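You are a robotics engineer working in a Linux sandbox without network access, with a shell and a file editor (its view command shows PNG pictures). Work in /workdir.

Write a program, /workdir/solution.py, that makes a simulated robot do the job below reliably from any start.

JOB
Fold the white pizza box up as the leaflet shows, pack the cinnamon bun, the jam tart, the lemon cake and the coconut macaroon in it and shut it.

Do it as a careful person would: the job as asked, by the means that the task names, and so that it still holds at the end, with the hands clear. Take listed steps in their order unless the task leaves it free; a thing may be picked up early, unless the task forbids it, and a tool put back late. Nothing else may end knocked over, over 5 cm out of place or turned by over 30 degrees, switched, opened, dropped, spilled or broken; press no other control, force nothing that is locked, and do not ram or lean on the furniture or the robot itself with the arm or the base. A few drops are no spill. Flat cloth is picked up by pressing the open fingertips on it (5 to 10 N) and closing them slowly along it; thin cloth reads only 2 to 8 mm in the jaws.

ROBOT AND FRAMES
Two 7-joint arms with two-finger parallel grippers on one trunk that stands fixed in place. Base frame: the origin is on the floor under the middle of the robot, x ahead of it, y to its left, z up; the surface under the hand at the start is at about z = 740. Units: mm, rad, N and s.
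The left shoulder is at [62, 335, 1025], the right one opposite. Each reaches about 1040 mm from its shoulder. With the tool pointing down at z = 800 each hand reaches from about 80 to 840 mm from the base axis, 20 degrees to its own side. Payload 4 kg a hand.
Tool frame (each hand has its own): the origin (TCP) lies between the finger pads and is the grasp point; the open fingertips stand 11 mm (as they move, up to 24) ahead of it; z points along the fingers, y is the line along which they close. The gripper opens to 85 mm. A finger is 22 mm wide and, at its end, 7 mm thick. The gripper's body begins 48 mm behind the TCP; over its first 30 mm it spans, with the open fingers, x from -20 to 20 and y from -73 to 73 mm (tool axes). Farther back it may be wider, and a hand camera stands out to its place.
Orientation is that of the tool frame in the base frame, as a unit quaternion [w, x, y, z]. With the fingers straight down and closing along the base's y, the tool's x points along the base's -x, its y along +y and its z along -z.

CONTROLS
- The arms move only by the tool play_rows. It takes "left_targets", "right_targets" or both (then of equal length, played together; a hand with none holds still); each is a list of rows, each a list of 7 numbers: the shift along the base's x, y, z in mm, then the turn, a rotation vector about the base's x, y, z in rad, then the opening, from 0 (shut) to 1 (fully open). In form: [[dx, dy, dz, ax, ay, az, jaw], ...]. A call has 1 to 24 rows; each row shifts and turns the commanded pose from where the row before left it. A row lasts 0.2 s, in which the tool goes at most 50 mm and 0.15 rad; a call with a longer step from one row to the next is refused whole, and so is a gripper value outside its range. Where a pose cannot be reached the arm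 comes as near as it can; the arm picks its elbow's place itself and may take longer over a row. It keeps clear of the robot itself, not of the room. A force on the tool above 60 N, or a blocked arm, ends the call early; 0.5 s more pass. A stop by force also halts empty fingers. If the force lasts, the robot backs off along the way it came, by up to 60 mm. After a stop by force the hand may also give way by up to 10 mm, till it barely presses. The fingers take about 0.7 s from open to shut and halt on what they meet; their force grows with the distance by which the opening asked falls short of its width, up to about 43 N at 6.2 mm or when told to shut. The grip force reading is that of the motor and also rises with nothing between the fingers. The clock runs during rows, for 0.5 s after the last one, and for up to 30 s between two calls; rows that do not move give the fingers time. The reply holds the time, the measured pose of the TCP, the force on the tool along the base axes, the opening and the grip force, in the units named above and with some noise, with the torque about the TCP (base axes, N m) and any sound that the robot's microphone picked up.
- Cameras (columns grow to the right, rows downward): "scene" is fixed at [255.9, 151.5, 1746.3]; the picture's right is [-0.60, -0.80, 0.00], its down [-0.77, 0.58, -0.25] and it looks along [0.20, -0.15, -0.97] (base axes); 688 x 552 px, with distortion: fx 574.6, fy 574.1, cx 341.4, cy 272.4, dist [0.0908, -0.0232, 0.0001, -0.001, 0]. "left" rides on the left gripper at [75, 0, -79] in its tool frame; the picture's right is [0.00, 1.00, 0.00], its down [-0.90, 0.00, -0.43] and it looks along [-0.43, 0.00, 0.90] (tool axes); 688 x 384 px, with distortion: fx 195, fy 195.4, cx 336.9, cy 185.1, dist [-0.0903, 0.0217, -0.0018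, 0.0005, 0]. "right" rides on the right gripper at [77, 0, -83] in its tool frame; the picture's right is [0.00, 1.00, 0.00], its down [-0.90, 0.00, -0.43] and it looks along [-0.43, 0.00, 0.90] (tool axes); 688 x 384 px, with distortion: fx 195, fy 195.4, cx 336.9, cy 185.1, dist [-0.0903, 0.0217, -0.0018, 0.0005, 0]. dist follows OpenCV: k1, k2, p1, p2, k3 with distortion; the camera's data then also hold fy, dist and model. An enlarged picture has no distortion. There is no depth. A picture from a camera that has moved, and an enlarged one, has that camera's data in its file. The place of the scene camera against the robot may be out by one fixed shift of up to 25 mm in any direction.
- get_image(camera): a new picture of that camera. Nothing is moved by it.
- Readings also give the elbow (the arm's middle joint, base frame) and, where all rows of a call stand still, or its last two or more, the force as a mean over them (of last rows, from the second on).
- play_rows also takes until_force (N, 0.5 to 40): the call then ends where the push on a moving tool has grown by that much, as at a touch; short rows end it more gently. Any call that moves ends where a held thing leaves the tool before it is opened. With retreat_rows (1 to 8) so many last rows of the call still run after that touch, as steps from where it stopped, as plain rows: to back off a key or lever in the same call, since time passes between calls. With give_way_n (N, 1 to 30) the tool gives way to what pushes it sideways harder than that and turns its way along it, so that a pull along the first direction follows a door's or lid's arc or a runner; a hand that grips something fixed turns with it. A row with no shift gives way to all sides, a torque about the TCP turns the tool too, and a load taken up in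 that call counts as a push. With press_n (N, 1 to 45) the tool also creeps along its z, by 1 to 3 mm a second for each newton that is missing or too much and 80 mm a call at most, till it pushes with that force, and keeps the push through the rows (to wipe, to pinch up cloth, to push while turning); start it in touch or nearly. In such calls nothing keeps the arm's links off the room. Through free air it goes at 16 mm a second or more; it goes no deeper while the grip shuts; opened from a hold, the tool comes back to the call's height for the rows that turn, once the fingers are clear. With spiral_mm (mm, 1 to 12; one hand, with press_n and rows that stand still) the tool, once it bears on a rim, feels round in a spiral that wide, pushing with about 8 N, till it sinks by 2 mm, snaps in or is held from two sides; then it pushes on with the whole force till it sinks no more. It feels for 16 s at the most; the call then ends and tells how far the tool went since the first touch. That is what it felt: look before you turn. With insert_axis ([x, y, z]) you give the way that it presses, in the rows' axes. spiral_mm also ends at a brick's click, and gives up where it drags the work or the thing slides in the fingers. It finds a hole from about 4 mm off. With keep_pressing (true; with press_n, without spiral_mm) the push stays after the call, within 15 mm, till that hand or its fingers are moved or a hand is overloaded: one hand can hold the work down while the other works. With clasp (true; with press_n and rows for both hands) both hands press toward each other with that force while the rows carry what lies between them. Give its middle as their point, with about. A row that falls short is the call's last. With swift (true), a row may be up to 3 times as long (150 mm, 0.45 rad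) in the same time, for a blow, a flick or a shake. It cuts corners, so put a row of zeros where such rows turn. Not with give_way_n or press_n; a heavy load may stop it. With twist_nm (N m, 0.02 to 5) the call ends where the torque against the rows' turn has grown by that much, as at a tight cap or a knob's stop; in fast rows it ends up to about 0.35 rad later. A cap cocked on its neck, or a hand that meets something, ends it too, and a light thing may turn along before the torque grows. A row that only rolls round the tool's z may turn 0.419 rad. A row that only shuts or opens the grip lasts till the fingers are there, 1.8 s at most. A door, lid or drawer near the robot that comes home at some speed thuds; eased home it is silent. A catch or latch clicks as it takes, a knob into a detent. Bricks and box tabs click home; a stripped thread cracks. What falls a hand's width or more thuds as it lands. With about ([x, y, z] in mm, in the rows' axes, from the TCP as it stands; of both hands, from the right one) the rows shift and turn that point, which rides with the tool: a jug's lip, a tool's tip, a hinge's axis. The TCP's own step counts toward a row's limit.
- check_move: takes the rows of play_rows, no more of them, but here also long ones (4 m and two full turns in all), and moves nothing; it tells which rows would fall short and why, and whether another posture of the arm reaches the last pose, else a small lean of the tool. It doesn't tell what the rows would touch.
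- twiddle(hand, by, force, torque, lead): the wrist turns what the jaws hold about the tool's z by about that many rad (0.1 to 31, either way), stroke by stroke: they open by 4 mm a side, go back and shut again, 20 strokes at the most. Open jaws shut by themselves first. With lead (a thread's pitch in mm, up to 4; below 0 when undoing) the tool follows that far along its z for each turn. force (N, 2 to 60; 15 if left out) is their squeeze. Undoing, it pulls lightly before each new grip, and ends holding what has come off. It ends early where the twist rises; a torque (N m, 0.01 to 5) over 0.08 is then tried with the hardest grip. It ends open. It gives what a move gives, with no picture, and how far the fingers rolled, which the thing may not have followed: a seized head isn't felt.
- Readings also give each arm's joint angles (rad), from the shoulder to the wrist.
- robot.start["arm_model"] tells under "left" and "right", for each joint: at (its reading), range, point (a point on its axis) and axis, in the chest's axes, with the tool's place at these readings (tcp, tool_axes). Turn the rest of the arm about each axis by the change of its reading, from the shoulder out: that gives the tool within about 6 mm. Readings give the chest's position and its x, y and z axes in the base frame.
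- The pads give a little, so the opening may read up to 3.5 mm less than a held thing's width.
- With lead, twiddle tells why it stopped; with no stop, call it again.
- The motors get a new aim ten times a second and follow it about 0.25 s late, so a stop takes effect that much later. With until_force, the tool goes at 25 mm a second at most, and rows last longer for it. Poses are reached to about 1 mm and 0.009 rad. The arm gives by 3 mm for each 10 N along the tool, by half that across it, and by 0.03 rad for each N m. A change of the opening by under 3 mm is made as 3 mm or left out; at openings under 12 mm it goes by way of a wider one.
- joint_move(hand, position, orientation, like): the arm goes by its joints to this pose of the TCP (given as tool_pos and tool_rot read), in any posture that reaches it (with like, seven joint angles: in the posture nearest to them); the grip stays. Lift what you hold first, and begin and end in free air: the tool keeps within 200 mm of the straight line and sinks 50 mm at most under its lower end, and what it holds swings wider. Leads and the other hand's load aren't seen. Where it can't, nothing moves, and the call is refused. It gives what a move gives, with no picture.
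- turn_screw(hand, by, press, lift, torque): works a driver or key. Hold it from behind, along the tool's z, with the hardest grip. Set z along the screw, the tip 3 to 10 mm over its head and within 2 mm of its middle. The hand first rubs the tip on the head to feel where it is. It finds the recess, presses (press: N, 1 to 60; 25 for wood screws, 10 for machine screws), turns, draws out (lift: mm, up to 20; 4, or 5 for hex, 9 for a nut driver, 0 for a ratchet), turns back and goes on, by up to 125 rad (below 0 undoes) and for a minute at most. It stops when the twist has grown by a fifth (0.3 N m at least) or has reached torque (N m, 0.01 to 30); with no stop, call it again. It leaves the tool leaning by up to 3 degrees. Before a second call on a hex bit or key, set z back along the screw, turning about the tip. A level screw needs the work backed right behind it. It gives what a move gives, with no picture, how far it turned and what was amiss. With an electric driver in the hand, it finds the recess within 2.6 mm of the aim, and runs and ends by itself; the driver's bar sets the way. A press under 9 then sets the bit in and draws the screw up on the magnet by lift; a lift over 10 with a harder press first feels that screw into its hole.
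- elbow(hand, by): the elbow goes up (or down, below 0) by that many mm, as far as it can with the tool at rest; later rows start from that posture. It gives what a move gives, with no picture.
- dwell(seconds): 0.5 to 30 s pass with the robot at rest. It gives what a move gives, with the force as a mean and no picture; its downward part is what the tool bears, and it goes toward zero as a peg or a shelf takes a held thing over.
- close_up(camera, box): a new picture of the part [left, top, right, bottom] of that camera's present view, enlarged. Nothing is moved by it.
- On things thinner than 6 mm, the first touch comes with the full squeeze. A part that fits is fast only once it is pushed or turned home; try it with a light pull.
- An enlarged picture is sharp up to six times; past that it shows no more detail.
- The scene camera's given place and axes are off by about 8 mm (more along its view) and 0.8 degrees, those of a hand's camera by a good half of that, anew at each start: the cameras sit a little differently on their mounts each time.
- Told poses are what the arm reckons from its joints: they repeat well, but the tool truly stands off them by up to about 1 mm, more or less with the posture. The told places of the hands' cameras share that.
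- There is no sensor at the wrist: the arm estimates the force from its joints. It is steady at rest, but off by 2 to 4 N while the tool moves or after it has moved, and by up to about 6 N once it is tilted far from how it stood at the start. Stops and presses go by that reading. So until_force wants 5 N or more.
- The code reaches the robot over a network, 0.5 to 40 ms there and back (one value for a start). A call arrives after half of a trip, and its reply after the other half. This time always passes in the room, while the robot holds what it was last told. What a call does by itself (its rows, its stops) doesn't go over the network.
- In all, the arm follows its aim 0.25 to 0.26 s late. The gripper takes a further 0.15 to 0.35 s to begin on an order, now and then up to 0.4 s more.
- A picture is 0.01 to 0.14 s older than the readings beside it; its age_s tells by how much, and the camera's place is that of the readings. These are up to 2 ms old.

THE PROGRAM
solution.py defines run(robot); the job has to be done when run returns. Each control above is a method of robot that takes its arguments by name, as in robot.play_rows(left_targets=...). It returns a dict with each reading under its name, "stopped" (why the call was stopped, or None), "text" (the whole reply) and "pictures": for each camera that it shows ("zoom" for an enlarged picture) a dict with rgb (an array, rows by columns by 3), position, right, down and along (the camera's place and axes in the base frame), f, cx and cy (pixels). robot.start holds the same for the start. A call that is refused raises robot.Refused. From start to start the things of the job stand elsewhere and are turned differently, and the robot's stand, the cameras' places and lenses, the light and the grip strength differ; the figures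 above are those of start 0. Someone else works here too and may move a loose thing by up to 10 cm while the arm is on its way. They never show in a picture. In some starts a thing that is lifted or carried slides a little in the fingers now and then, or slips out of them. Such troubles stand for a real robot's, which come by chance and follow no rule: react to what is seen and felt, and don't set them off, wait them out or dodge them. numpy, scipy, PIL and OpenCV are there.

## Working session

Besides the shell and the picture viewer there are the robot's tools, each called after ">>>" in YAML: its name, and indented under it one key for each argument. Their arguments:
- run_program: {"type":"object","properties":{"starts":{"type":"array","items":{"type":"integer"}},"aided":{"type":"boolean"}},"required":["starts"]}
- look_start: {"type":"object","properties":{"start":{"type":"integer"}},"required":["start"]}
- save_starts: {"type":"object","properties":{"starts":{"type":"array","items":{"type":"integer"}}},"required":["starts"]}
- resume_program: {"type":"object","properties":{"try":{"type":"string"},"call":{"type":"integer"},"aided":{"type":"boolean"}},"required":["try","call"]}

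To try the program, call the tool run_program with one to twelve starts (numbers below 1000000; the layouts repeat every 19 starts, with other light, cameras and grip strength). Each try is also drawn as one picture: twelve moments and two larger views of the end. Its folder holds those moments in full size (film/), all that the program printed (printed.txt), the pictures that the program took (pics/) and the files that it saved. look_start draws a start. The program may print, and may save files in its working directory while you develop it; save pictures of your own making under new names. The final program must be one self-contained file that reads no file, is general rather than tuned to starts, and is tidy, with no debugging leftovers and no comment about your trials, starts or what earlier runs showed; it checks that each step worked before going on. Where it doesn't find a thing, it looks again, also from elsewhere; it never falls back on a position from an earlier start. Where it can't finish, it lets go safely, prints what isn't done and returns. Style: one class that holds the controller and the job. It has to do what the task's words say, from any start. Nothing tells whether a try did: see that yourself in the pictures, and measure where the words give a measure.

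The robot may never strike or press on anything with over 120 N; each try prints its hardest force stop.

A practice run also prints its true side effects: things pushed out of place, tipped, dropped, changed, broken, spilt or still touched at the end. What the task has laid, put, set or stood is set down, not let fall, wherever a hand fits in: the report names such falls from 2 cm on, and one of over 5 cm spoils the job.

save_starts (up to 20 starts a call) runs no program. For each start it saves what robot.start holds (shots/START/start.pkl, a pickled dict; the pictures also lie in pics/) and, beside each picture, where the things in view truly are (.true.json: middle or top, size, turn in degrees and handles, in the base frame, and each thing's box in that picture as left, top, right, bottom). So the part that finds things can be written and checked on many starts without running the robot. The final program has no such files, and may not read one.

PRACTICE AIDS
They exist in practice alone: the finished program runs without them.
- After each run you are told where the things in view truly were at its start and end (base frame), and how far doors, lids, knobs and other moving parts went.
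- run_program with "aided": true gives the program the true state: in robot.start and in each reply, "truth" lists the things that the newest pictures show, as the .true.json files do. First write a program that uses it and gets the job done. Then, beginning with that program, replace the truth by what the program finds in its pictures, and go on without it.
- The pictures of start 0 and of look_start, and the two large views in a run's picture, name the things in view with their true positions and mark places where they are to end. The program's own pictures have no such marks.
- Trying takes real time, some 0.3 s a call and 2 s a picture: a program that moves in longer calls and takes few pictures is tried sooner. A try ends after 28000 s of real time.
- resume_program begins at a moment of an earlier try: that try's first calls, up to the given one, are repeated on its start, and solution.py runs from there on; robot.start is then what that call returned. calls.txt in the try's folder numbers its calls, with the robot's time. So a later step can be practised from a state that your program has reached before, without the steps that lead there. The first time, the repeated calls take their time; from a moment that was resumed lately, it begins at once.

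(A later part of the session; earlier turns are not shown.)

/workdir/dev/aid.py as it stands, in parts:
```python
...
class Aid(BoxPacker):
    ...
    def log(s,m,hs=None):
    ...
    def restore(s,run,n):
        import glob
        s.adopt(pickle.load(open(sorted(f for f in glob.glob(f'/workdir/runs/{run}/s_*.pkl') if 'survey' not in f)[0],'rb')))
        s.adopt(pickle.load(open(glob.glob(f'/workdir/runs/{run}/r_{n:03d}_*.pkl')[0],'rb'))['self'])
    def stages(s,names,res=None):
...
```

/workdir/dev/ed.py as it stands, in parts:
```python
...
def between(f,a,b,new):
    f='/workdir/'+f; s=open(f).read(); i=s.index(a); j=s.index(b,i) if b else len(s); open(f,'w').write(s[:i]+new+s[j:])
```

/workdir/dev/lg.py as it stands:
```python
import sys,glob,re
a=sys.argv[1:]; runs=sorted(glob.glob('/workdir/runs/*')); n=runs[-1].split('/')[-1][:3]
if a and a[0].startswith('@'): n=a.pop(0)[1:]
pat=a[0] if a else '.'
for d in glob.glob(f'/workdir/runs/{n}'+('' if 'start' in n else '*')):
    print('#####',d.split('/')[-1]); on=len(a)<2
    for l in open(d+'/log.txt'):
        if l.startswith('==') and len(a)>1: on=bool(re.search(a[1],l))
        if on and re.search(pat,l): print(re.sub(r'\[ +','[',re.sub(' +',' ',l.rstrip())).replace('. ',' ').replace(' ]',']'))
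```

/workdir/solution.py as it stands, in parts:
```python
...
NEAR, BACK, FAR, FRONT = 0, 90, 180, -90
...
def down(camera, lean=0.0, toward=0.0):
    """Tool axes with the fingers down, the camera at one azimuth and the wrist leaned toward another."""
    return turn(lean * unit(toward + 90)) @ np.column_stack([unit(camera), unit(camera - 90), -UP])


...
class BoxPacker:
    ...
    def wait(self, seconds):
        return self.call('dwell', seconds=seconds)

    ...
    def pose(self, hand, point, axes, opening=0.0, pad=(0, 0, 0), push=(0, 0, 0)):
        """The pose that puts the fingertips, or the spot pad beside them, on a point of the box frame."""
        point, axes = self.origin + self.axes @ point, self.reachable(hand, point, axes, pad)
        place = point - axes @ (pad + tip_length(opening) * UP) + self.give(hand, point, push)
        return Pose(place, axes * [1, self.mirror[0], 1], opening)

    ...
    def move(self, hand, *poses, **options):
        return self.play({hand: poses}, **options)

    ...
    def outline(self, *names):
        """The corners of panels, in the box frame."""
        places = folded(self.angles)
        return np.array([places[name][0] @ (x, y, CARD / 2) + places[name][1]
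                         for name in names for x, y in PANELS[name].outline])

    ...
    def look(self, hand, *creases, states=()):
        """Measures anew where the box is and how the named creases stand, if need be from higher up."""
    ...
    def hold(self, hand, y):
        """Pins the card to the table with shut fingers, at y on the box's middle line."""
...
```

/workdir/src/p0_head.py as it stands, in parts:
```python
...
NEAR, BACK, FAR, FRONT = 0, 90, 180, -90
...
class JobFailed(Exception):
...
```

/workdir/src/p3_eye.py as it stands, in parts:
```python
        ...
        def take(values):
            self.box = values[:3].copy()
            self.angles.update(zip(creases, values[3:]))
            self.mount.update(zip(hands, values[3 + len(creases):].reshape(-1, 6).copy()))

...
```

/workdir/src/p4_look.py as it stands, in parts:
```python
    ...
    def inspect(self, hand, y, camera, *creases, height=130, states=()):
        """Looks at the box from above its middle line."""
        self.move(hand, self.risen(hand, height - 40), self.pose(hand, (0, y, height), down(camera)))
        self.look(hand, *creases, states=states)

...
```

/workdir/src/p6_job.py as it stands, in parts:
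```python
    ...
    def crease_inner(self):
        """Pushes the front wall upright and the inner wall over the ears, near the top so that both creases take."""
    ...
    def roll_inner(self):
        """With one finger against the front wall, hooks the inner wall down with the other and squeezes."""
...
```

```bash
cd /workdir && python3 dev/lg.py
```

```text
##### 065_start73
248 see run 0.72 mv1 err(-0.6,-0.7,-0.2)
== exp call 248 t 415.7
250 up l[0.1 -93.7 50.2] P[1 3 -7] box(0.6,0.7,0.2) FW89 WT6 IW28 BW0 nFE90
251 ov0 l[0.7 -88.5 61.3] P[3 3 1] box(0.6,0.7,0.2)
252 ov15 l[0.6 -77.7 63.6] P[2 6 -2] box(0.7,0.6,0.2) FW91 WT12 IW36
253 ov30 l[0.4 -74.9 62.1] P[1 7 -4] box(0.7,0.7,0.2) WT16 IW43 nFE93 fFE94
254 ov45 l[0.3 -71.2 61.5] P[2 6 -5] box(0.7,0.6,0.2) WT19 IW49 nFE96 fFE99
255 ov60 l[0.6 -66.9 58.4] P[1 6 -6] box(0.7,0.7,0.2) WT30 IW53
256 ov75 l[0.8 -62.2 55] P[1 3 -8] box(0.7,0.7,0.2) WT42
257 ov85 l[0.9 -58.1 50.5] P[1 2 -9] box(0.6,0.7,0.2) WT54
258 down l[0.8 -43.3 36.1] P[1 0 -4] box(0.6,0.7,0.2) WT64 IW58 nS86 nFE94 fFE91
real 23 sim 429.5
```

```bash
cd /workdir && cat > dev/e1.py <<'E'
class D(Aid):
    def exp(s):
        h=s.fore
        at=lambda y,z,force=0,fy=0: s.pose(h,(0,y,z),down(FAR),push=(0,fy,-force))
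        s.hold(s.aft,30)
        outside=s.outline('front','inner')[:,1].min()-18
        sweep=[(-93-52*c,max(53*q-2,4)) for c,q,_ in map(unit,np.linspace(min(s.angles['front'],55),55,3))]
        s.move(h,at(outside,115),at(outside,sweep[0][1]),step=25)
        s.move(h,*[at(y,z) for y,z in sweep+[(-95,48)]],step=10); s.log('up',[h])
        for k in((-88,60,0,0),(-80,62,3,6),(-74,60,8,8),(-72,57,14,8),(-70,55,18,8),(-66,53,18,8),(-60,51,14,6),(-52,48,9,3),(-45,44,6,0),(-46,38,6,0)):
            s.move(h,at(*k),step=6); s.log(f'ov{k}',[h])
def run(robot):
    s=D(robot); s.restore('059_start73',246); s.angles.update(front=48.,inner=10.); s.look('left'); s.stages(['exp'])
E
cat src/p[0-6]*.py dev/aid.py dev/e1.py > solution.py
```

```text
(no output)
```

>>> resume_program:
  try: "059_start73"
  call: 246
  aided: true

```text
start 73: the program ran to its end; ended at 430 s after 14 calls; force stops 0; side effects: cake box is still touched; cake box inner is still touched; picture: runs/066_start73/film.png
truly, at the start (base frame, mm): white pizza box middle [328.0, -187.0, 741.0], turned -154.0 degrees; cinnamon bun middle [423.0, 121.0, 759.0], turned 115.0 degrees; white pizza box inside top [328.0, -188.0, 743.0], turned -154.0 degrees; jam tart middle [387.0, 197.0, 759.0], turned -165.0 degrees; lemon cake middle [347.0, 85.0, 760.0], turned -85.0 degrees; coconut macaroon middle [311.0, 161.0, 761.0], turned -5.0 degrees; white pizza box left lid wing middle [501.0, -337.0, 741.0], turned to 0.0 degrees (shut 90.0, open 0.0); white pizza box lid middle [418.0, -373.0, 741.0], turned to 0.0 degrees (shut 90.0, open 0.0); white pizza box left back ear middle [465.0, -238.0, 741.0], turned to 0.0 degrees (shut 90.0, open 0.0); white pizza box lid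 flap middle [460.0, -460.0, 741.0], turned to 0.0 degrees (shut 90.0, open 0.0); white pizza box back wall middle [374.0, -282.0, 741.0], turned to -0.0 degrees (shut 90.0, open 0.0); white pizza box right lid wing middle [337.0, -416.0, 741.0], turned to 0.0 degrees (shut 90.0, open 0.0); white pizza box left side middle [419.0, -143.0, 741.0], turned to -0.0 degrees (shut 90.0, open 0.0); white pizza box right back ear middle [283.0, -326.0, 741.0], turned to 0.0 degrees (shut 90.0, open 0.0); small cake board middle [367.0, 141.0, 744.0], turned -65.0 degrees; small red t-shirt middle [673.0, -551.0, 772.0], its own corners (two of the hem, then the upper outer ends) [[594.0, -555.0, 741.0], [666.0, -547.0, 741.0], [722.0, -649.0, 741.0], [618.0, -474.0, 741.0]], the middle of its top edge [757.0, -573.0, 745.0], 20% lying open
truly, at the end (base frame, mm): white pizza box middle [420.0, -154.0, 741.0], turned -176.0 degrees; cinnamon bun middle [423.0, 121.0, 759.0], turned 115.0 degrees; white pizza box inside top [421.0, -155.0, 743.0], turned -176.0 degrees; jam tart middle [387.0, 197.0, 759.0], turned -165.0 degrees; lemon cake middle [347.0, 85.0, 760.0], turned -85.0 degrees; coconut macaroon middle [311.0, 161.0, 761.0], turned -5.0 degrees; white pizza box inner wall middle [417.0, -99.0, 780.0], turned to 54.8 degrees (shut 90.0, open 0.0); white pizza box wall top middle [415.0, -76.0, 792.0], turned to 67.7 degrees (shut 90.0, open 0.0); white pizza box front wall middle [415.0, -73.0, 766.0], turned to 90.6 degrees (shut 90.0, open 0.0); white pizza box left back ear middle [475.0, -224.0, 767.0], turned to 99.7 degrees (shut 90.0, open 0.0); white pizza box right back ear middle [374.0, -230.0, 767.0], turned to 100.9 degrees (shut 90.0, open 0.0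); white pizza box right front ear middle [367.0, -81.0, 768.0], turned to 93.9 degrees (shut 90.0, open 0.0); white pizza box left front ear middle [464.0, -74.0, 767.0], turned to 92.0 degrees (shut 90.0, open 0.0); white pizza box back wall middle [427.0, -260.0, 742.0], turned to 0.2 degrees (shut 90.0, open 0.0); white pizza box left side middle [498.0, -149.0, 766.0], turned to 87.7 degrees (shut 90.0, open 0.0); white pizza box right side middle [343.0, -159.0, 766.0], turned to 86.9 degrees (shut 90.0, open 0.0)
truly, parts that move: white pizza box left lid wing turns from 90 (shut) to 0 (open) degrees: 0 at the start, 0 to 0 on the way, 0 at the end; white pizza box lid turns from 90 (shut) to 0 (open) degrees: 0 at the start, 0 to 0 on the way, 0 at the end; white pizza box left back ear turns from 90 (shut) to 0 (open) degrees: 0 at the start, 0 to 99.7 on the way, 99.7 at the end; white pizza box lid flap turns from 90 (shut) to 0 (open) degrees: 0 at the start, 0 to 0 on the way, 0 at the end; white pizza box back wall turns from 90 (shut) to 0 (open) degrees: -0 at the start, -0 to 0.2 on the way, 0.2 at the end; white pizza box right lid wing turns from 90 (shut) to 0 (open) degrees: 0 at the start, 0 to 0 on the way, 0 at the end; white pizza box left side turns from 90 (shut) to 0 (open) degrees: -0 at the start, -0 to 88 on the way, 87.7 at the end; white pizza box right back ear turns from 90 (shut) to 0 (open) degrees: 0 at the start, 0 to 100.9 on the way, 100.9 at the end
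```

```bash
cd /workdir && python3 dev/lg.py
```

```text
##### 066_start73
248 see run 0.72 mv2 err(-0.8,-1.0,-0.3)
== exp call 248 t 415.7
250 up l[0.7 -94.4 47] P[1 4 0] box(0.9,1.0,0.4) WT6 IW24 BW0
251 ov(-88, 60, 0, 0) l[0.9 -87.1 58.3] P[2 5 -1] box(0.9,1.1,0.4) WT8 IW26
252 ov(-80, 62, 3, 6) l[0.6 -77.7 61.2] P[3 9 -4] box(0.9,1.1,0.4) WT16 IW36 nFE101 fFE109
253 ov(-74, 60, 8, 8) l[0.4 -68.8 57.9] P[2 6 -7] box(0.9,1.1,0.4) WT36 IW43 fFE111
254 ov(-72, 57, 14, 8) l[0.7 -65.7 54] P[3 5 -11] box(0.8,1.0,0.4) WT54 IW41
255 ov(-70, 55, 18, 8) l[0.6 -65 53.7] P[2 7 -18] box(0.8,1.0,0.4)
256 ov(-66, 53, 18, 8) l[0.2 -60.9 53] P[1 7 -20] box(0.8,1.0,0.4) WT56
257 ov(-60, 51, 14, 6) l[0.1 -55.4 51.3] P[1 6 -16] box(0.8,1.0,0.4) IW45 fFE108
258 ov(-52, 48, 9, 3) l[0.1 -47.8 48.3] P[2 4 -9] box(0.8,1.1,0.4) WT53 IW51 fFE104
259 ov(-45, 44, 6, 0) l[1 -42.6 40.9] P[3 1 -4] box(0.8,1.1,0.4) WT60 IW55 nS86 nFE93 fFE93
260 ov(-46, 38, 6, 0) l[1.7 -42.7 35.6] P[1 0 -6] box(0.8,1.1,0.4) WT68
real 26 sim 430.1
```

```bash
cd /workdir && python3 - <<'E'
import re
t=open('dev/e1.py').read()
t=re.sub(r"for k in\(.*\):", "for k in((-88,59,0,0),(-80,61,3,2),(-72,59,7,3),(-68,56,10,3),(-64,53,12,3),(-61,50,13,2),(-59,47,13,0),(-58,45,13,0),(-57,43,13,0)):",t)
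t=t.replace("def run(robot)","        s.wait(5); s.move(h,at(-58,58),at(-70,80),at(-100,90),at(-130,110),step=15); s.log('free',[h]); s.look(h); s.log('free',[h])\ndef run(robot)")
open('dev/e1.py','w').write(t)
E
cat src/p[0-6]*.py dev/aid.py dev/e1.py > solution.py
```

```text
(no output)
```

>>> resume_program:
  try: "059_start73"
  call: 246
  aided: true

```text
start 73: the program ran to its end; ended at 438 s after 17 calls; force stops 0; side effects: cake box is still touched; picture: runs/067_start73/film.png
truly, at the start (base frame, mm): white pizza box middle [328.0, -187.0, 741.0], turned -154.0 degrees; cinnamon bun middle [423.0, 121.0, 759.0], turned 115.0 degrees; white pizza box inside top [328.0, -188.0, 743.0], turned -154.0 degrees; jam tart middle [387.0, 197.0, 759.0], turned -165.0 degrees; lemon cake middle [347.0, 85.0, 760.0], turned -85.0 degrees; coconut macaroon middle [311.0, 161.0, 761.0], turned -5.0 degrees; white pizza box left lid wing middle [501.0, -337.0, 741.0], turned to 0.0 degrees (shut 90.0, open 0.0); white pizza box lid middle [418.0, -373.0, 741.0], turned to 0.0 degrees (shut 90.0, open 0.0); white pizza box left back ear middle [465.0, -238.0, 741.0], turned to 0.0 degrees (shut 90.0, open 0.0); white pizza box lid flap middle [460.0, -460.0, 741.0], turned to 0.0 degrees (shut 90.0, open 0.0); white pizza box back wall middle [374.0, -282.0, 741.0], turned to -0.0 degrees (shut 90.0, open 0.0); white pizza box right lid wing middle [337.0, -416.0, 741.0], turned to 0.0 degrees (shut 90.0, open 0.0); white pizza box left side middle [419.0, -143.0, 741.0], turned to -0.0 degrees (shut 90.0, open 0.0); white pizza box right back ear middle [283.0, -326.0, 741.0], turned to 0.0 degrees (shut 90.0, open 0.0);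 small cake board middle [367.0, 141.0, 744.0], turned -65.0 degrees; small red t-shirt middle [673.0, -551.0, 772.0], its own corners (two of the hem, then the upper outer ends) [[594.0, -555.0, 741.0], [666.0, -547.0, 741.0], [722.0, -649.0, 741.0], [618.0, -474.0, 741.0]], the middle of its top edge [757.0, -573.0, 745.0], 20% lying open
truly, at the end (base frame, mm): white pizza box middle [420.0, -154.0, 741.0], turned -176.0 degrees; cinnamon bun middle [423.0, 121.0, 759.0], turned 115.0 degrees; white pizza box inside top [421.0, -155.0, 743.0], turned -176.0 degrees; jam tart middle [387.0, 197.0, 759.0], turned -165.0 degrees; lemon cake middle [347.0, 85.0, 760.0], turned -85.0 degrees; coconut macaroon middle [311.0, 161.0, 761.0], turned -5.0 degrees; white pizza box left back ear middle [475.0, -224.0, 767.0], turned to 99.7 degrees (shut 90.0, open 0.0); white pizza box right back ear middle [375.0, -230.0, 767.0], turned to 100.9 degrees (shut 90.0, open 0.0); white pizza box back wall middle [427.0, -260.0, 742.0], turned to 0.2 degrees (shut 90.0, open 0.0); white pizza box inner wall middle [414.0, -58.0, 806.0], turned to 28.9 degrees (shut 90.0, open 0.0); white pizza box left side middle [497.0, -149.0, 766.0], turned to 88.6 degrees (shut 90.0, open 0.0); white pizza box right side middle [343.0, -159.0, 766.0], turned to 88.5 degrees (shut 90.0, open 0.0); white pizza box wall top middle [413.0, -43.0, 784.0], turned to 46.2 degrees (shut 90.0, open 0.0); white pizza box front wall middle [414.0, -57.0, 761.0], turned to 52.0 degrees (shut 90.0, open 0.0); white pizza box left front ear middle [463.0, -71.0, 767.0], turned to 86.2 degrees (shut 90.0, open 0.0); white pizza box right front ear middle [367.0, -77.0, 767.0], turned to 86.2 degrees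 (shut 90.0, open 0.0)
truly, parts that move: white pizza box left lid wing turns from 90 (shut) to 0 (open) degrees: 0 at the start, 0 to 0 on the way, 0 at the end; white pizza box lid turns from 90 (shut) to 0 (open) degrees: 0 at the start, 0 to 0 on the way, 0 at the end; white pizza box left back ear turns from 90 (shut) to 0 (open) degrees: 0 at the start, 0 to 99.7 on the way, 99.7 at the end; white pizza box lid flap turns from 90 (shut) to 0 (open) degrees: 0 at the start, 0 to 0 on the way, 0 at the end; white pizza box back wall turns from 90 (shut) to 0 (open) degrees: -0 at the start, -0 to 0.2 on the way, 0.2 at the end; white pizza box right lid wing turns from 90 (shut) to 0 (open) degrees: 0 at the start, 0 to 0 on the way, 0 at the end; white pizza box left side turns from 90 (shut) to 0 (open) degrees: -0 at the start, -0 to 88.6 on the way, 88.6 at the end; white pizza box right back ear turns from 90 (shut) to 0 (open) degrees: 0 at the start, 0 to 100.9 on the way, 100.9 at the end
```

```bash
cd /workdir && python3 dev/lg.py
```

```text
##### 067_start73
248 see run 0.72 mv2 err(-0.9,-1.0,-0.4)
== exp call 248 t 415.7
250 up l[-0.3 -92.7 50.3] P[1 3 -6] box(0.9,1.1,0.4) WT6 IW29 BW0
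251 ov(-88, 59, 0, 0) l[1.1 -88.3 56.4] P[2 5 1] box(0.9,1.1,0.4)
252 ov(-80, 61, 3, 2) l[0.7 -82.9 58] P[2 10 -3] box(0.9,1.0,0.4) WT14 IW33 nFE100 fFE106
253 ov(-72, 59, 7, 3) l[0 -71.2 56.7] P[2 6 -8] box(1.0,1.1,0.4) WT40 IW43 nFE102 fFE112
254 ov(-68, 56, 10, 3) l[-0 -66.9 54.5] P[3 5 -11] box(0.8,1.0,0.4) WT51
255 ov(-64, 53, 12, 3) l[-0.2 -63.2 53.6] P[0 7 -15] box(0.8,1.0,0.4) WT53 fFE110
256 ov(-61, 50, 13, 2) l[-0.4 -60.7 52.4] P[0 7 -20] box(0.8,1.0,0.4) IW46
257 ov(-59, 47, 13, 0) l[-0.8 -58.4 50.9] P[-1 5 -23] box(0.8,1.1,0.4) WT51 IW52 nFE100 fFE108
258 ov(-58, 45, 13, 0) l[-1 -56.5 49] P[-1 5 -22] box(0.8,1.1,0.4) IW57 fFE106
259 ov(-57, 43, 13, 0) l[1.2 -55.3 36.5] P[3 0 -7] box(0.9,1.1,0.4) FW87 WT81 IW56 nS88 nFE89 fFE89
261 free l[0.8 -129 108.6] P[2 1 -1] box(0.9,1.0,0.4) FW52 WT46 IW29 nFE86 fFE86
263 see exp 0.54 mv2 err(-0.3,0.7,0.2) IW-65
263 free l[-1.2 -130.7 108.6] P[2 1 -1] box(0.3,-0.7,-0.2)
real 38 sim 437.2
```

```bash
cd /workdir && python3 - <<'E'
import re
t=open('dev/e1.py').read()
t=re.sub(r"for k in\(.*\):", "for k in((-91,65,0,0),(-82,67,2,3),(-74,64,5,3),(-68,59,8,1),(-65.5,55,11,0),(-64.5,51,13,0),(-64.5,47,14,0),(-65,44,14,0)):",t)
t=t.replace("at(-58,58)","at(-66,60)")
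open('dev/e1.py','w').write(t)
E
cat src/p[0-6]*.py dev/aid.py dev/e1.py > solution.py
```

```text
(no output)
```

>>> resume_program:
  try: "059_start73"
  call: 246
  aided: true

```text
start 73: the program ran to its end; ended at 437 s after 16 calls; force stops 0; side effects: cake box is still touched; picture: runs/068_start73/film.png
truly, at the start (base frame, mm): white pizza box middle [328.0, -187.0, 741.0], turned -154.0 degrees; cinnamon bun middle [423.0, 121.0, 759.0], turned 115.0 degrees; white pizza box inside top [328.0, -188.0, 743.0], turned -154.0 degrees; jam tart middle [387.0, 197.0, 759.0], turned -165.0 degrees; lemon cake middle [347.0, 85.0, 760.0], turned -85.0 degrees; coconut macaroon middle [311.0, 161.0, 761.0], turned -5.0 degrees; white pizza box left lid wing middle [501.0, -337.0, 741.0], turned to 0.0 degrees (shut 90.0, open 0.0); white pizza box lid middle [418.0, -373.0, 741.0], turned to 0.0 degrees (shut 90.0, open 0.0); white pizza box left back ear middle [465.0, -238.0, 741.0], turned to 0.0 degrees (shut 90.0, open 0.0); white pizza box lid flap middle [460.0, -460.0, 741.0], turned to 0.0 degrees (shut 90.0, open 0.0); white pizza box back wall middle [374.0, -282.0, 741.0], turned to -0.0 degrees (shut 90.0, open 0.0); white pizza box right lid wing middle [337.0, -416.0, 741.0], turned to 0.0 degrees (shut 90.0, open 0.0); white pizza box left side middle [419.0, -143.0, 741.0], turned to -0.0 degrees (shut 90.0, open 0.0); white pizza box right back ear middle [283.0, -326.0, 741.0], turned to 0.0 degrees (shut 90.0, open 0.0); small cake board middle [367.0, 141.0, 744.0], turned -65.0 degrees; small red t-shirt middle [673.0, -551.0, 772.0], its own corners (two of the hem, then the upper outer ends) [[594.0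, -555.0, 741.0], [666.0, -547.0, 741.0], [722.0, -649.0, 741.0], [618.0, -474.0, 741.0]], the middle of its top edge [757.0, -573.0, 745.0], 20% lying open
truly, at the end (base frame, mm): white pizza box middle [420.0, -154.0, 741.0], turned -176.0 degrees; cinnamon bun middle [423.0, 121.0, 759.0], turned 115.0 degrees; white pizza box inside top [421.0, -155.0, 743.0], turned -176.0 degrees; jam tart middle [387.0, 197.0, 759.0], turned -165.0 degrees; lemon cake middle [347.0, 85.0, 760.0], turned -85.0 degrees; coconut macaroon middle [311.0, 161.0, 761.0], turned -5.0 degrees; white pizza box left back ear middle [474.0, -224.0, 766.0], turned to 99.7 degrees (shut 90.0, open 0.0); white pizza box right back ear middle [376.0, -230.0, 766.0], turned to 100.9 degrees (shut 90.0, open 0.0); white pizza box back wall middle [427.0, -260.0, 742.0], turned to 0.2 degrees (shut 90.0, open 0.0); white pizza box inner wall middle [414.0, -60.0, 805.0], turned to 23.7 degrees (shut 90.0, open 0.0); white pizza box left side middle [497.0, -149.0, 766.0], turned to 90.0 degrees (shut 90.0, open 0.0); white pizza box right side middle [344.0, -159.0, 766.0], turned to 89.7 degrees (shut 90.0, open 0.0); white pizza box wall top middle [413.0, -43.0, 784.0], turned to 54.0 degrees (shut 90.0, open 0.0); white pizza box front wall middle [414.0, -57.0, 761.0], turned to 52.3 degrees (shut 90.0, open 0.0); white pizza box left front ear middle [462.0, -71.0, 766.0], turned to 87.3 degrees (shut 90.0, open 0.0); white pizza box right front ear middle [368.0, -77.0, 766.0], turned to 87.2 degrees (shut 90.0, open 0.0)
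truly, parts that move: white pizza box left lid wing turns from 90 (shut) to 0 (open) degrees: 0 at the start, 0 to 0 on the way, 0 at the end; white pizza box lid turns from 90 (shut) to 0 (open) degrees: 0 at the start, 0 to 0 on the way, 0 at the end; white pizza box left back ear turns from 90 (shut) to 0 (open) degrees: 0 at the start, 0 to 99.7 on the way, 99.7 at the end; white pizza box lid flap turns from 90 (shut) to 0 (open) degrees: 0 at the start, 0 to 0 on the way, 0 at the end; white pizza box back wall turns from 90 (shut) to 0 (open) degrees: -0 at the start, -0 to 0.2 on the way, 0.2 at the end; white pizza box right lid wing turns from 90 (shut) to 0 (open) degrees: 0 at the start, 0 to 0 on the way, 0 at the end; white pizza box left side turns from 90 (shut) to 0 (open) degrees: -0 at the start, -0 to 90 on the way, 90 at the end; white pizza box right back ear turns from 90 (shut) to 0 (open) degrees: 0 at the start, 0 to 100.9 on the way, 100.9 at the end
```

```bash
cd /workdir && python3 dev/lg.py
```

```text
##### 068_start73
248 see run 0.72 mv2 err(-0.9,-1.0,-0.4)
== exp call 248 t 415.7
250 up l[1 -93.8 46.8] P[0 5 -2] box(0.9,1.2,0.4) WT6 IW24 BW0
251 ov(-91, 65, 0, 0) l[0.8 -89 63.8] P[3 3 1] box(0.9,1.0,0.4) FW87 nFE89
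252 ov(-82, 67, 2, 3) l[0.9 -78.5 65.4] P[3 4 -2] box(0.9,1.1,0.4) FW90 WT10 IW32
253 ov(-74, 64, 5, 3) l[0.8 -73.7 61.9] P[1 9 -5] box(0.9,1.0,0.4) WT18 IW42 nFE98 fFE103
254 ov(-68, 59, 8, 1) l[0.6 -67.6 56.7] P[2 5 -6] box(0.9,1.0,0.4) WT41 IW45 nFE100 fFE107
255 ov(-65.5, 55, 11, 0) l[0.4 -65.8 53.8] P[1 6 -10] box(0.8,1.0,0.4) WT54 IW41
256 ov(-64.5, 51, 13, 0) l[0.4 -65.3 53.3] P[-1 8 -19] box(0.8,1.0,0.4)
257 ov(-64.5, 47, 14, 0) l[0.1 -64 52.8] P[-2 9 -25] box(0.8,1.0,0.4) WT57
258 ov(-65, 44, 14, 0) l[0 -63.6 52] P[-2 8 -29] box(0.8,1.0,0.4) IW42
260 free l[1.1 -128.2 108.4] P[2 1 -2] box(0.9,1.0,0.4) FW52 WT54 IW24 nS90 nFE87 fS90 fFE87
262 see exp 0.48 mv2 err(0.0,1.2,0.2) FW-4 IW-68 nS-5
262 free l[-1.2 -130.3 108.4] P[2 1 -2] box(-0.0,-1.2,-0.2)
real 36 sim 436.5
```

```bash
cd /workdir && python3 - <<'E'
import re
t=open('dev/e1.py').read()
t=re.sub(r"for k in\(.*\):", "for k in((-91,65,0,0),(-82,68,2,3),(-73,67,4,3),(-65,63,6,2),(-60,58,8,1),(-67,57,8,0),(-67,53,11,0),(-67,49,13,0),(-67,45,13,0)):",t)
open('dev/e1.py','w').write(t)
E
cat src/p[0-6]*.py dev/aid.py dev/e1.py > solution.py
```

```text
(no output)
```

>>> resume_program:
  try: "059_start73"
  call: 246
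  aided: true

```text
start 73: the program ran to its end; ended at 438 s after 17 calls; force stops 0; side effects: cake box is still touched; picture: runs/069_start73/film.png
truly, at the start (base frame, mm): white pizza box middle [328.0, -187.0, 741.0], turned -154.0 degrees; cinnamon bun middle [423.0, 121.0, 759.0], turned 115.0 degrees; white pizza box inside top [328.0, -188.0, 743.0], turned -154.0 degrees; jam tart middle [387.0, 197.0, 759.0], turned -165.0 degrees; lemon cake middle [347.0, 85.0, 760.0], turned -85.0 degrees; coconut macaroon middle [311.0, 161.0, 761.0], turned -5.0 degrees; white pizza box left lid wing middle [501.0, -337.0, 741.0], turned to 0.0 degrees (shut 90.0, open 0.0); white pizza box lid middle [418.0, -373.0, 741.0], turned to 0.0 degrees (shut 90.0, open 0.0); white pizza box left back ear middle [465.0, -238.0, 741.0], turned to 0.0 degrees (shut 90.0, open 0.0); white pizza box lid flap middle [460.0, -460.0, 741.0], turned to 0.0 degrees (shut 90.0, open 0.0); white pizza box back wall middle [374.0, -282.0, 741.0], turned to -0.0 degrees (shut 90.0, open 0.0); white pizza box right lid wing middle [337.0, -416.0, 741.0], turned to 0.0 degrees (shut 90.0, open 0.0); white pizza box left side middle [419.0, -143.0, 741.0], turned to -0.0 degrees (shut 90.0, open 0.0); white pizza box right back ear middle [283.0, -326.0, 741.0], turned to 0.0 degrees (shut 90.0, open 0.0); small cake board middle [367.0, 141.0, 744.0], turned -65.0 degrees; small red t-shirt middle [673.0, -551.0, 772.0], its own corners (two of the hem, then the upper outer ends) [[594.0, -555.0, 741.0], [666.0, -547.0, 741.0], [722.0, -649.0, 741.0], [618.0, -474.0, 741.0]], the middle of its top edge [757.0, -573.0, 745.0], 20% lying open
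truly, at the end (base frame, mm): white pizza box middle [420.0, -154.0, 741.0], turned -176.0 degrees; cinnamon bun middle [423.0, 121.0, 759.0], turned 115.0 degrees; white pizza box inside top [421.0, -155.0, 743.0], turned -176.0 degrees; jam tart middle [387.0, 197.0, 759.0], turned -165.0 degrees; lemon cake middle [347.0, 85.0, 760.0], turned -85.0 degrees; coconut macaroon middle [311.0, 161.0, 761.0], turned -5.0 degrees; white pizza box left back ear middle [475.0, -224.0, 767.0], turned to 99.7 degrees (shut 90.0, open 0.0); white pizza box right back ear middle [375.0, -230.0, 767.0], turned to 100.9 degrees (shut 90.0, open 0.0); white pizza box back wall middle [427.0, -260.0, 742.0], turned to 0.2 degrees (shut 90.0, open 0.0); white pizza box inner wall middle [414.0, -55.0, 806.0], turned to 32.7 degrees (shut 90.0, open 0.0); white pizza box left side middle [497.0, -149.0, 766.0], turned to 88.6 degrees (shut 90.0, open 0.0); white pizza box right side middle [343.0, -159.0, 766.0], turned to 88.6 degrees (shut 90.0, open 0.0); white pizza box wall top middle [413.0, -41.0, 783.0], turned to 42.3 degrees (shut 90.0, open 0.0); white pizza box front wall middle [414.0, -56.0, 760.0], turned to 50.0 degrees (shut 90.0, open 0.0); white pizza box left front ear middle [463.0, -71.0, 767.0], turned to 86.2 degrees (shut 90.0, open 0.0); white pizza box right front ear middle [367.0, -77.0, 767.0], turned to 86.0 degrees (shut 90.0, open 0.0)
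truly, parts that move: white pizza box left lid wing turns from 90 (shut) to 0 (open) degrees: 0 at the start, 0 to 0 on the way, 0 at the end; white pizza box lid turns from 90 (shut) to 0 (open) degrees: 0 at the start, 0 to 0 on the way, 0 at the end; white pizza box left back ear turns from 90 (shut) to 0 (open) degrees: 0 at the start, 0 to 99.7 on the way, 99.7 at the end; white pizza box lid flap turns from 90 (shut) to 0 (open) degrees: 0 at the start, 0 to 0 on the way, 0 at the end; white pizza box back wall turns from 90 (shut) to 0 (open) degrees: -0 at the start, -0 to 0.2 on the way, 0.2 at the end; white pizza box right lid wing turns from 90 (shut) to 0 (open) degrees: 0 at the start, 0 to 0 on the way, 0 at the end; white pizza box left side turns from 90 (shut) to 0 (open) degrees: -0 at the start, -0 to 88.6 on the way, 88.6 at the end; white pizza box right back ear turns from 90 (shut) to 0 (open) degrees: 0 at the start, 0 to 100.9 on the way, 100.9 at the end
```

```bash
cd /workdir && python3 dev/lg.py
```

```text
##### 069_start73
248 see run 0.72 mv2 err(-0.9,-1.0,-0.4)
== exp call 248 t 415.7
250 up l[0.8 -93.9 46.4] P[1 3 0] box(0.9,1.0,0.4) WT6 IW26 BW0
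251 ov(-91, 65, 0, 0) l[0.8 -89.4 64.7] P[2 3 0] box(0.9,1.1,0.4) FW86 nFE89
252 ov(-82, 68, 2, 3) l[1.2 -79.1 65.7] P[2 3 -1] box(0.9,1.1,0.4) FW90 WT8 IW32 nFE90
253 ov(-73, 67, 4, 3) l[-0.1 -70.7 64.6] P[2 5 -2] box(0.9,1.1,0.4) WT15 IW44
254 ov(-65, 63, 6, 2) l[-0.2 -63.5 60.7] P[2 5 -4] box(0.9,1.1,0.4) WT24 IW54 nFE93 fFE94
255 ov(-60, 58, 8, 1) l[-0.3 -58.7 55.7] P[2 4 -5] box(0.9,1.1,0.4) WT36
256 ov(-67, 57, 8, 0) l[-0.1 -63.5 55.3] P[2 1 -7] box(0.9,1.1,0.4) FW85 WT39 IW59 nFE89 fFE89
257 ov(-67, 53, 11, 0) l[-0 -63.8 50.9] P[0 1 -9] box(0.9,1.1,0.4) WT52
258 ov(-67, 49, 13, 0) l[-0.2 -62.8 46.9] P[3 -1 -11] box(0.9,1.1,0.4) WT62 IW61 nS86
259 ov(-67, 45, 13, 0) l[-0.3 -62.3 43.6] P[2 0 -12] box(0.9,1.0,0.4) WT72 nS88
261 free l[0.5 -129.1 108.2] P[2 -1 -1] box(0.9,1.1,0.4) FW50 WT42 IW33 nFE86 fFE86
263 see exp 0.53 mv2 err(-0.1,0.8,0.2) IW-65
263 free l[-1.7 -131 108.2] P[2 -1 -1] box(0.1,-0.8,-0.2)
real 36 sim 437.7
```

```bash
cd /workdir && python3 - <<'E'
import re
t=open('dev/e1.py').read()
t=re.sub(r"for k in\(.*\):", "for k in((-89,61,0,0),(-80,63,3,2),(-72,61,6,3),(-65,57,8,2),(-71,57,8,0),(-71,53,13,0),(-71,49,15,0),(-71,45,15,0)):",t)
open('dev/e1.py','w').write(t)
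E
cat src/p[0-6]*.py dev/aid.py dev/e1.py > solution.py
```

```text
(no output)
```

>>> resume_program:
  try: "059_start73"
  call: 246
  aided: true

```text
start 73: the program ran to its end; ended at 437 s after 16 calls; force stops 0; side effects: cake box is still touched; picture: runs/070_start73/film.png
truly, at the start (base frame, mm): white pizza box middle [328.0, -187.0, 741.0], turned -154.0 degrees; cinnamon bun middle [423.0, 121.0, 759.0], turned 115.0 degrees; white pizza box inside top [328.0, -188.0, 743.0], turned -154.0 degrees; jam tart middle [387.0, 197.0, 759.0], turned -165.0 degrees; lemon cake middle [347.0, 85.0, 760.0], turned -85.0 degrees; coconut macaroon middle [311.0, 161.0, 761.0], turned -5.0 degrees; white pizza box left lid wing middle [501.0, -337.0, 741.0], turned to 0.0 degrees (shut 90.0, open 0.0); white pizza box lid middle [418.0, -373.0, 741.0], turned to 0.0 degrees (shut 90.0, open 0.0); white pizza box left back ear middle [465.0, -238.0, 741.0], turned to 0.0 degrees (shut 90.0, open 0.0); white pizza box lid flap middle [460.0, -460.0, 741.0], turned to 0.0 degrees (shut 90.0, open 0.0); white pizza box back wall middle [374.0, -282.0, 741.0], turned to -0.0 degrees (shut 90.0, open 0.0); white pizza box right lid wing middle [337.0, -416.0, 741.0], turned to 0.0 degrees (shut 90.0, open 0.0); white pizza box left side middle [419.0, -143.0, 741.0], turned to -0.0 degrees (shut 90.0, open 0.0); white pizza box right back ear middle [283.0, -326.0, 741.0], turned to 0.0 degrees (shut 90.0, open 0.0); small cake board middle [367.0, 141.0, 744.0], turned -65.0 degrees; small red t-shirt middle [673.0, -551.0, 772.0], its own corners (two of the hem, then the upper outer ends) [[594.0, -555.0, 741.0], [666.0,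 -547.0, 741.0], [722.0, -649.0, 741.0], [618.0, -474.0, 741.0]], the middle of its top edge [757.0, -573.0, 745.0], 20% lying open
truly, at the end (base frame, mm): white pizza box middle [420.0, -154.0, 741.0], turned -176.0 degrees; cinnamon bun middle [423.0, 121.0, 759.0], turned 115.0 degrees; white pizza box inside top [421.0, -155.0, 743.0], turned -176.0 degrees; jam tart middle [387.0, 197.0, 759.0], turned -165.0 degrees; lemon cake middle [347.0, 85.0, 760.0], turned -85.0 degrees; coconut macaroon middle [311.0, 161.0, 761.0], turned -5.0 degrees; white pizza box left back ear middle [475.0, -224.0, 766.0], turned to 99.7 degrees (shut 90.0, open 0.0); white pizza box right back ear middle [376.0, -230.0, 766.0], turned to 100.9 degrees (shut 90.0, open 0.0); white pizza box back wall middle [427.0, -260.0, 742.0], turned to 0.2 degrees (shut 90.0, open 0.0); white pizza box inner wall middle [414.0, -60.0, 805.0], turned to 30.3 degrees (shut 90.0, open 0.0); white pizza box left side middle [497.0, -149.0, 766.0], turned to 89.5 degrees (shut 90.0, open 0.0); white pizza box right side middle [344.0, -159.0, 766.0], turned to 89.5 degrees (shut 90.0, open 0.0); white pizza box wall top middle [413.0, -43.0, 783.0], turned to 50.3 degrees (shut 90.0, open 0.0); white pizza box front wall middle [414.0, -57.0, 761.0], turned to 51.7 degrees (shut 90.0, open 0.0); white pizza box left front ear middle [463.0, -71.0, 766.0], turned to 86.9 degrees (shut 90.0, open 0.0); white pizza box right front ear middle [368.0, -77.0, 766.0], turned to 86.9 degrees (shut 90.0, open 0.0)
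truly, parts that move: white pizza box left lid wing turns from 90 (shut) to 0 (open) degrees: 0 at the start, 0 to 0 on the way, 0 at the end; white pizza box lid turns from 90 (shut) to 0 (open) degrees: 0 at the start, 0 to 0 on the way, 0 at the end; white pizza box left back ear turns from 90 (shut) to 0 (open) degrees: 0 at the start, 0 to 99.7 on the way, 99.7 at the end; white pizza box lid flap turns from 90 (shut) to 0 (open) degrees: 0 at the start, 0 to 0 on the way, 0 at the end; white pizza box back wall turns from 90 (shut) to 0 (open) degrees: -0 at the start, -0 to 0.2 on the way, 0.2 at the end; white pizza box right lid wing turns from 90 (shut) to 0 (open) degrees: 0 at the start, 0 to 0 on the way, 0 at the end; white pizza box left side turns from 90 (shut) to 0 (open) degrees: -0 at the start, -0 to 89.5 on the way, 89.5 at the end; white pizza box right back ear turns from 90 (shut) to 0 (open) degrees: 0 at the start, 0 to 100.9 on the way, 100.9 at the end
```

```bash
cd /workdir && python3 dev/lg.py; grep -h "see raise_front" runs/059_start{94,77,90}/log.txt
```

```text
##### 070_start73
248 see run 0.72 mv2 err(-0.9,-1.0,-0.4)
== exp call 248 t 415.7
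250 up l[-0.4 -91.1 56.4] P[-1 4 -17] box(0.8,1.1,0.3) FW82 WT14 IW46 BW0 nFE88 fFE89
251 ov(-89, 61, 0, 0) l[0.5 -87.6 59.6] P[3 3 0] box(0.9,1.0,0.4) FW89 WT7 IW30
252 ov(-80, 63, 3, 2) l[0.4 -80.2 60.9] P[2 8 -3] box(0.9,1.1,0.4) FW91 WT13 IW36 nFE93 fFE95
253 ov(-72, 61, 6, 3) l[0 -71.5 59.2] P[1 7 -7] box(0.9,1.0,0.4) WT22 IW53 nFE101 fFE109
254 ov(-65, 57, 8, 2) l[0.5 -63.4 56.2] P[3 5 -8] box(0.9,0.9,0.4) WT35 IW55
255 ov(-71, 57, 8, 0) l[0.4 -66.9 56.6] P[1 1 -7] box(0.9,1.1,0.4) FW87 IW57 nFE89 fFE89
256 ov(-71, 53, 13, 0) l[0.4 -67.1 51.3] P[3 1 -12] box(0.9,1.1,0.4) FW85 WT54 IW59
257 ov(-71, 49, 15, 0) l[0.4 -66 47.1] P[3 -2 -13] box(0.9,1.1,0.4) WT70 nS87
258 ov(-71, 45, 15, 0) l[0.4 -65.3 44.8] P[2 -2 -15] box(0.9,1.1,0.4) FW87 WT85 IW49 nS88
260 free l[1 -128.3 108.7] P[2 -1 -3] box(0.9,1.0,0.4) FW52 WT50 IW30 nFE87 fS90 fFE87
262 see exp 0.49 mv3 err(0.1,1.4,0.4) IW-71 nS-5
262 free l[-1.8 -130.7 108.7] P[2 -1 -3] box(-0.1,-1.4,-0.4)
real 42 sim 436.7
223 see raise_front 0.60 mv4 FW=47 IW=15 err(-0.3,-0.3,-0.4) FW-2 IW+5
247 see raise_front 0.73 mv2 FW=48 IW=14 err(-0.6,0.0,-0.0) IW+3
262 see raise_front 0.72 mv1 FW=50 IW=10 err(-0.1,-0.2,-0.1) 
```

```bash
cd /workdir && cat dev/ed.py && python3 - <<'E'
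import sys; sys.path.insert(0,'dev')
from ed import *
between('src/p6_job.py','    def crease_inner(self):','    def roll_inner(self):','''    def crease_inner(self):
        """Pushes the front wall upright and the inner wall over the ears, near the top so that both creases take."""
        def at(y, z, lean=0, inward=0, downward=0):
            return self.pose(self.fore, (0, y, z), down(FAR, lean, FRONT), push=(0, inward, -downward))

        for _ in range(3):
            self.hold(self.aft, 30)
            outside = self.outline('front', 'inner')[:, 1].min() - 18
            sweep = [(-93 - 52 * c, max(53 * s - 2, 6))
                     for c, s, _ in map(unit, np.linspace(min(self.angles['front'], 55), 55, 3))]
            self.move(self.fore, at(outside, 115), at(outside, sweep[0][1], 30), step=25)
            self.move(self.fore, *[at(y, z, 30) for y, z in sweep + [(-93, 50)]], at(-89, 60), step=10)
            self.log('up', [self.fore])
            self.move(self.fore, at(-80, 62, 0, 2, 3), at(-72, 60, 0, 3, 6), at(-65, 57, 0, 2, 8), step=6)
            self.log('over', [self.fore])
            self.move(self.fore, *[at(-70, z, 0, 0, force) for z, force in ((57, 8), (57, 8), (53, 13), (45, 15))],
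                      step=3)
            self.log('down', [self.fore])
            self.wait(5)
            self.move(self.fore, at(-66, 60), at(-70, 80), at(-100, 90), at(-130, 110), step=15)
            self.angles.update(front=52.0, top=50.0, inner=25.0)
            self.inspect(self.fore, -120, FAR, 'front', 'inner')
            if self.angles['front'] + self.angles['top'] + self.angles['inner'] > 95:
                return
        raise JobFailed('the inner wall does not take its crease')

''')
E
grep -n "def inspect" -B22 -A22 src/p4_look.py; python3 dev/lg.py @048_start18 'press|cage|see fold|click' fold_front;  python3 dev/lg.py @048_start49 'press|cage|see fold|click' fold_front; python3 dev/lg.py @059_start94 'press|cage|see fold|click' fold_front
```

```text
def sub(f,*pairs):
    f='/workdir/'+f; s=open(f).read()
    for a,b in pairs:
        assert s.count(a)==1,(f,a,s.count(a)); s=s.replace(a,b)
    open(f,'w').write(s)
def between(f,a,b,new):
    f='/workdir/'+f; s=open(f).read(); i=s.index(a); j=s.index(b,i) if b else len(s); open(f,'w').write(s[:i]+new+s[j:])
63-                self.box, self.angles = start, dict(state)
64-                self.fit(views, creases, spans=(7, 4))
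65-                for name in creases:
66-                    self.scan(views, name, state[name])
67-                self.fit(views, creases, spans=(4, 3))
68-                fits.append((self.merit(views) - doubt, self.box, self.angles))
69-        _, self.box, self.angles = max(fits, key=lambda fit: fit[0])
70-        if self.share(views) > 0.45:
71-            return True
72-        self.box, self.angles = box, angles
73-        return False
74-
75-    def look(self, hand, *creases, states=()):
76-        """Measures anew where the box is and how the named creases stand, if need be from higher up."""
77-        away = 50 if hand == self.aft else -50
78-        for shift in ((0, 0), (70, away), (-140, 0), None):
79-            if self.settle([self.picture(each) for each in SHOULDER if each in (hand, self.holder)], creases, states):
80-                return
81-            if shift:
82-                self.move(hand, self.risen(hand, 240), self.pose(hand, (*self.tip(hand)[:2] + shift, 240), down(FAR)))
83-        raise JobFailed('the box is not to be seen')
84-
85:    def inspect(self, hand, y, camera, *creases, height=130, states=()):
86-        """Looks at the box from above its middle line."""
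87-        self.move(hand, self.risen(hand, height - 40), self.pose(hand, (0, y, height), down(camera)))
88-        self.look(hand, *creases, states=states)
89-
90-    def spot_pastry(self, view, pastry, middle, reach, shun=()):
91-        """The likeliest place of a pastry within reach of a middle, and how much it looks like it there."""
92-        grid = level_grid(middle[:2] - reach - 36, middle[:2] + reach + 36, 1.0, 22)
93-        rgb = sample(view['rgb'], self.project(view, grid))
94-        tint = cv2.GaussianBlur(tints(rgb), (0, 0), 1.5)
95-        rise = np.gradient(tint, axis=0) + 1j * np.gradient(tint, axis=1)
96-        rise *= self.in_sight(view, grid)[..., None] / np.sqrt(np.sum(abs(rise) ** 2, -1, keepdims=True) + 0.008 ** 2)
97-        around = np.add.outer(np.arange(-36, 37), 1j * np.arange(-36, 37))[..., None]
98-        radius = abs(around)
99-
100-        def mean(image, weight, factor=1):
101-            return fftconvolve(image, factor * weight / weight.sum(), 'same').real
102-
103-        rim = mean(rise, np.exp(-((radius - pastry.radius) / 1.5) ** 2), np.exp(-1j * np.angle(around)))
104-        own = mean(np.minimum(tint, 0.75), (radius > 8) & (radius < 18))
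105-        beside = np.maximum(mean(np.minimum(tint, 0.45), (radius > 28) & (radius < 36)), PALEST_BOARD)
106-        off_tint = np.linalg.norm(own - beside - pastry.tint, axis=-1)
107-        score = np.linalg.norm(rim, axis=-1) - 3 * np.maximum(off_tint - pastry.leeway, 0)
##### 048_start18
304 cage r[-45.2 -77.9 13.2] P[0 1 -3] w9.2/25.7 box(0.4,0.3,0.1) WT66 IW114
307 press l[45.8 -83.7 58.8] P[-5 -4 -21] r[-45.3 -78.2 13.2] P[0 2 -3] w9.2/26.1 box(0.2,0.0,0.3 tilt1)
308 press l[45.7 -84 58.7] P[-7 -6 -32] r[-45.4 -78.3 13.1] P[1 3 -2] w9.2/25.7 box(0.2,-0.1,0.3 tilt1) WT68 IW112 BW-1
309 press l[45.8 -83.9 58.3] P[-7 -6 -37] r[-45.5 -78.4 13] P[1 3 -2] w9.2/26.1 box(0.2,-0.2,0.4 tilt1) WT70 IW111
310 press l[45.5 -83.4 57.9] P[-6 -6 -36] r[-45.5 -78.4 13] P[1 3 -2] w9.2/26.4 box(0.2,-0.4,0.4 tilt1) WT71 IW109
311 press l[45.5 -83.3 57.6] P[-6 -6 -36] r[-45.5 -78.4 12.9] P[1 3 -2] w9.2/25.7 box(0.4,-0.5,0.6 tilt1) WT72
312 press l[45.5 -83.3 57.4] P[-6 -6 -36] r[-45.4 -78.5 12.7] P[1 4 -2] w9.5/26.3 box(0.4,-0.5,0.6 tilt1) IW106
318 see fold_front 0.88 mv1 FW=89 err(-0.3,0.2,0.2)
329 cage r[-45.6 -78.6 12.5] P[-1 1 -1] w9.2/25.9 box(0.1,-0.0,-0.2) WT74 IW106
332 press l[47.3 -80.7 55.9] P[-4 -3 -19] r[-45.7 -78.6 12.5] P[0 1 -1] w9.2/25.8 box(0.5,-0.3,0.0)
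333 press l[47 -79.3 54.7] P[-3 -4 -27] r[-45.7 -78.6 12.5] P[0 2 -1] w9.2/26.6 box(0.5,-0.3,0.0)
334 press l[46.9 -78.2 53.7] P[-3 -4 -33] r[-45.7 -78.7 12.5] P[1 2 -1] w9.2/26.5 box(0.5,-0.3,0.0)
335 press l[46.7 -76.8 52.5] P[-4 -5 -39] r[-45.7 -78.8 12.5] P[1 3 -1] w9.2/26.4 box(0.6,-0.4,0.1) WT77 IW104
336 press l[46.6 -76.3 51.7] P[-3 -5 -40] r[-45.7 -78.8 12.5] P[1 3 -1] w9.5/27.1 box(0.8,-0.6,0.3) WT79 IW102
337 press l[46.6 -76.3 51.4] P[-3 -5 -40] r[-45.7 -78.9 12.5] P[1 3 -1] w9.5/26.1 box(0.7,-0.7,0.4)
 ! 338 dwell ['run', 'stages', 'fold_front', 'press_tabs', 'wait'] ['heard: click, click']
343 see fold_front 0.81 mv1 err(0.2,-0.1,0.2)
##### 048_start49
230 cage l[-42.8 -74.6 14.1] P[-4 0 -5] w17.3/26.6 box(-0.5,0.2,0.1) WT78 IW91
232 cage l[-45 -76.1 24.6] P[-1 0 -4] w13.7/21.5 box(-0.5,0.3,0.1) WT74 IW97
235 press l[-46.1 -75.7 24.7] P[0 -1 -4] w12.7/17.7 r[46.8 -80.4 56.7] P[-3 -3 -17] box(-1.2,1.1,-0.2) WT72 IW101
236 press l[-46.1 -75.7 24.7] P[0 -1 -4] w12.7/16.8 r[46.7 -78.9 55.6] P[-2 -3 -24] box(-1.2,1.1,-0.2)
237 press l[-46.1 -75.7 24.7] P[0 0 -4] w12.7/17.4 r[46.8 -77 54.5] P[0 -4 -31] box(-1.2,1.1,-0.2)
238 press l[-46.1 -75.8 24.7] P[0 0 -5] w12.3/17.4 r[47.1 -76.3 53.5] P[1 -5 -37] box(-1.2,1.1,-0.2)
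239 press l[-46 -75.9 24.7] P[1 0 -5] w12.3/17.0 r[47.1 -76.2 53.3] P[0 -6 -42] box(-1.2,0.9,-0.2)
240 press l[-46.1 -75.9 24.7] P[1 0 -5] w12.3/17.3 r[47.2 -75.1 52.6] P[1 -7 -44] box(-1.2,0.9,-0.2)
246 see fold_front 0.85 mv2 FW=81 err(0.6,0.2,0.1) FW-9 BAD
257 cage l[-45.5 -75.8 12.2] P[0 -1 0] w9.1/10.2 box(-0.5,2.2,-0.1) WT77 IW104
 ! 260 play_rows ['stages', 'fold_front', 'press_tabs'] ['heard: click, click']
260 press l[-45.5 -75.9 12.2] P[2 0 0] w9.7/11.1 r[47.3 -82.2 58.2] P[-1 -2 -23] box(-0.6,2.3,-0.1) WT81 IW100
261 press l[-45.6 -75.9 12.2] P[2 0 0] w9.7/11.1 r[47.2 -80 56.2] P[0 -4 -29] box(-0.5,2.3,-0.1) WT84 IW96
267 see fold_front 0.80 mv3 err(0.4,0.1,0.0)
##### 059_start94
244 cage r[-44.3 -78.2 10.7] P[-1 -3 0] w9.1/24.5 box(0.2,0.1,0.3) WT72 IW108
247 press l[44.8 -87.1 59.7] P[-2 -4 -19] r[-44.5 -80.4 10.7] P[0 2 -2] w9.1/24.2 box(-0.1,-1.9,0.0)
248 press l[44.7 -87.5 59.5] P[-3 -7 -29] r[-44.6 -80.5 10.6] P[1 3 -1] w9.1/24.5 box(-0.2,-2.0,0.2) WT73 IW107
249 press l[44.7 -87.6 59.4] P[-4 -8 -35] r[-44.7 -80.5 10.6] P[1 4 1] w9.1/24.4 box(-0.3,-2.2,0.3) WT75 IW105
 ! 250 play_rows ['run', 'stages', 'fold_front', 'press_tabs'] ['heard: click, click']
250 press l[44.3 -87.5 58.6] P[-4 -8 -34] r[-44.6 -80.5 10] P[1 4 -9] w9.6/24.7 box(-0.3,-2.1,0.4) WT82 IW99
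251 press l[44.4 -87 57.6] P[-5 -7 -34] r[-44.9 -80.6 8.8] P[3 3 -14] w9.6/24.6 box(-0.3,-2.1,0.4) WT91 IW90
257 see fold_front 0.87 mv1 err(0.4,0.7,0.2)
```

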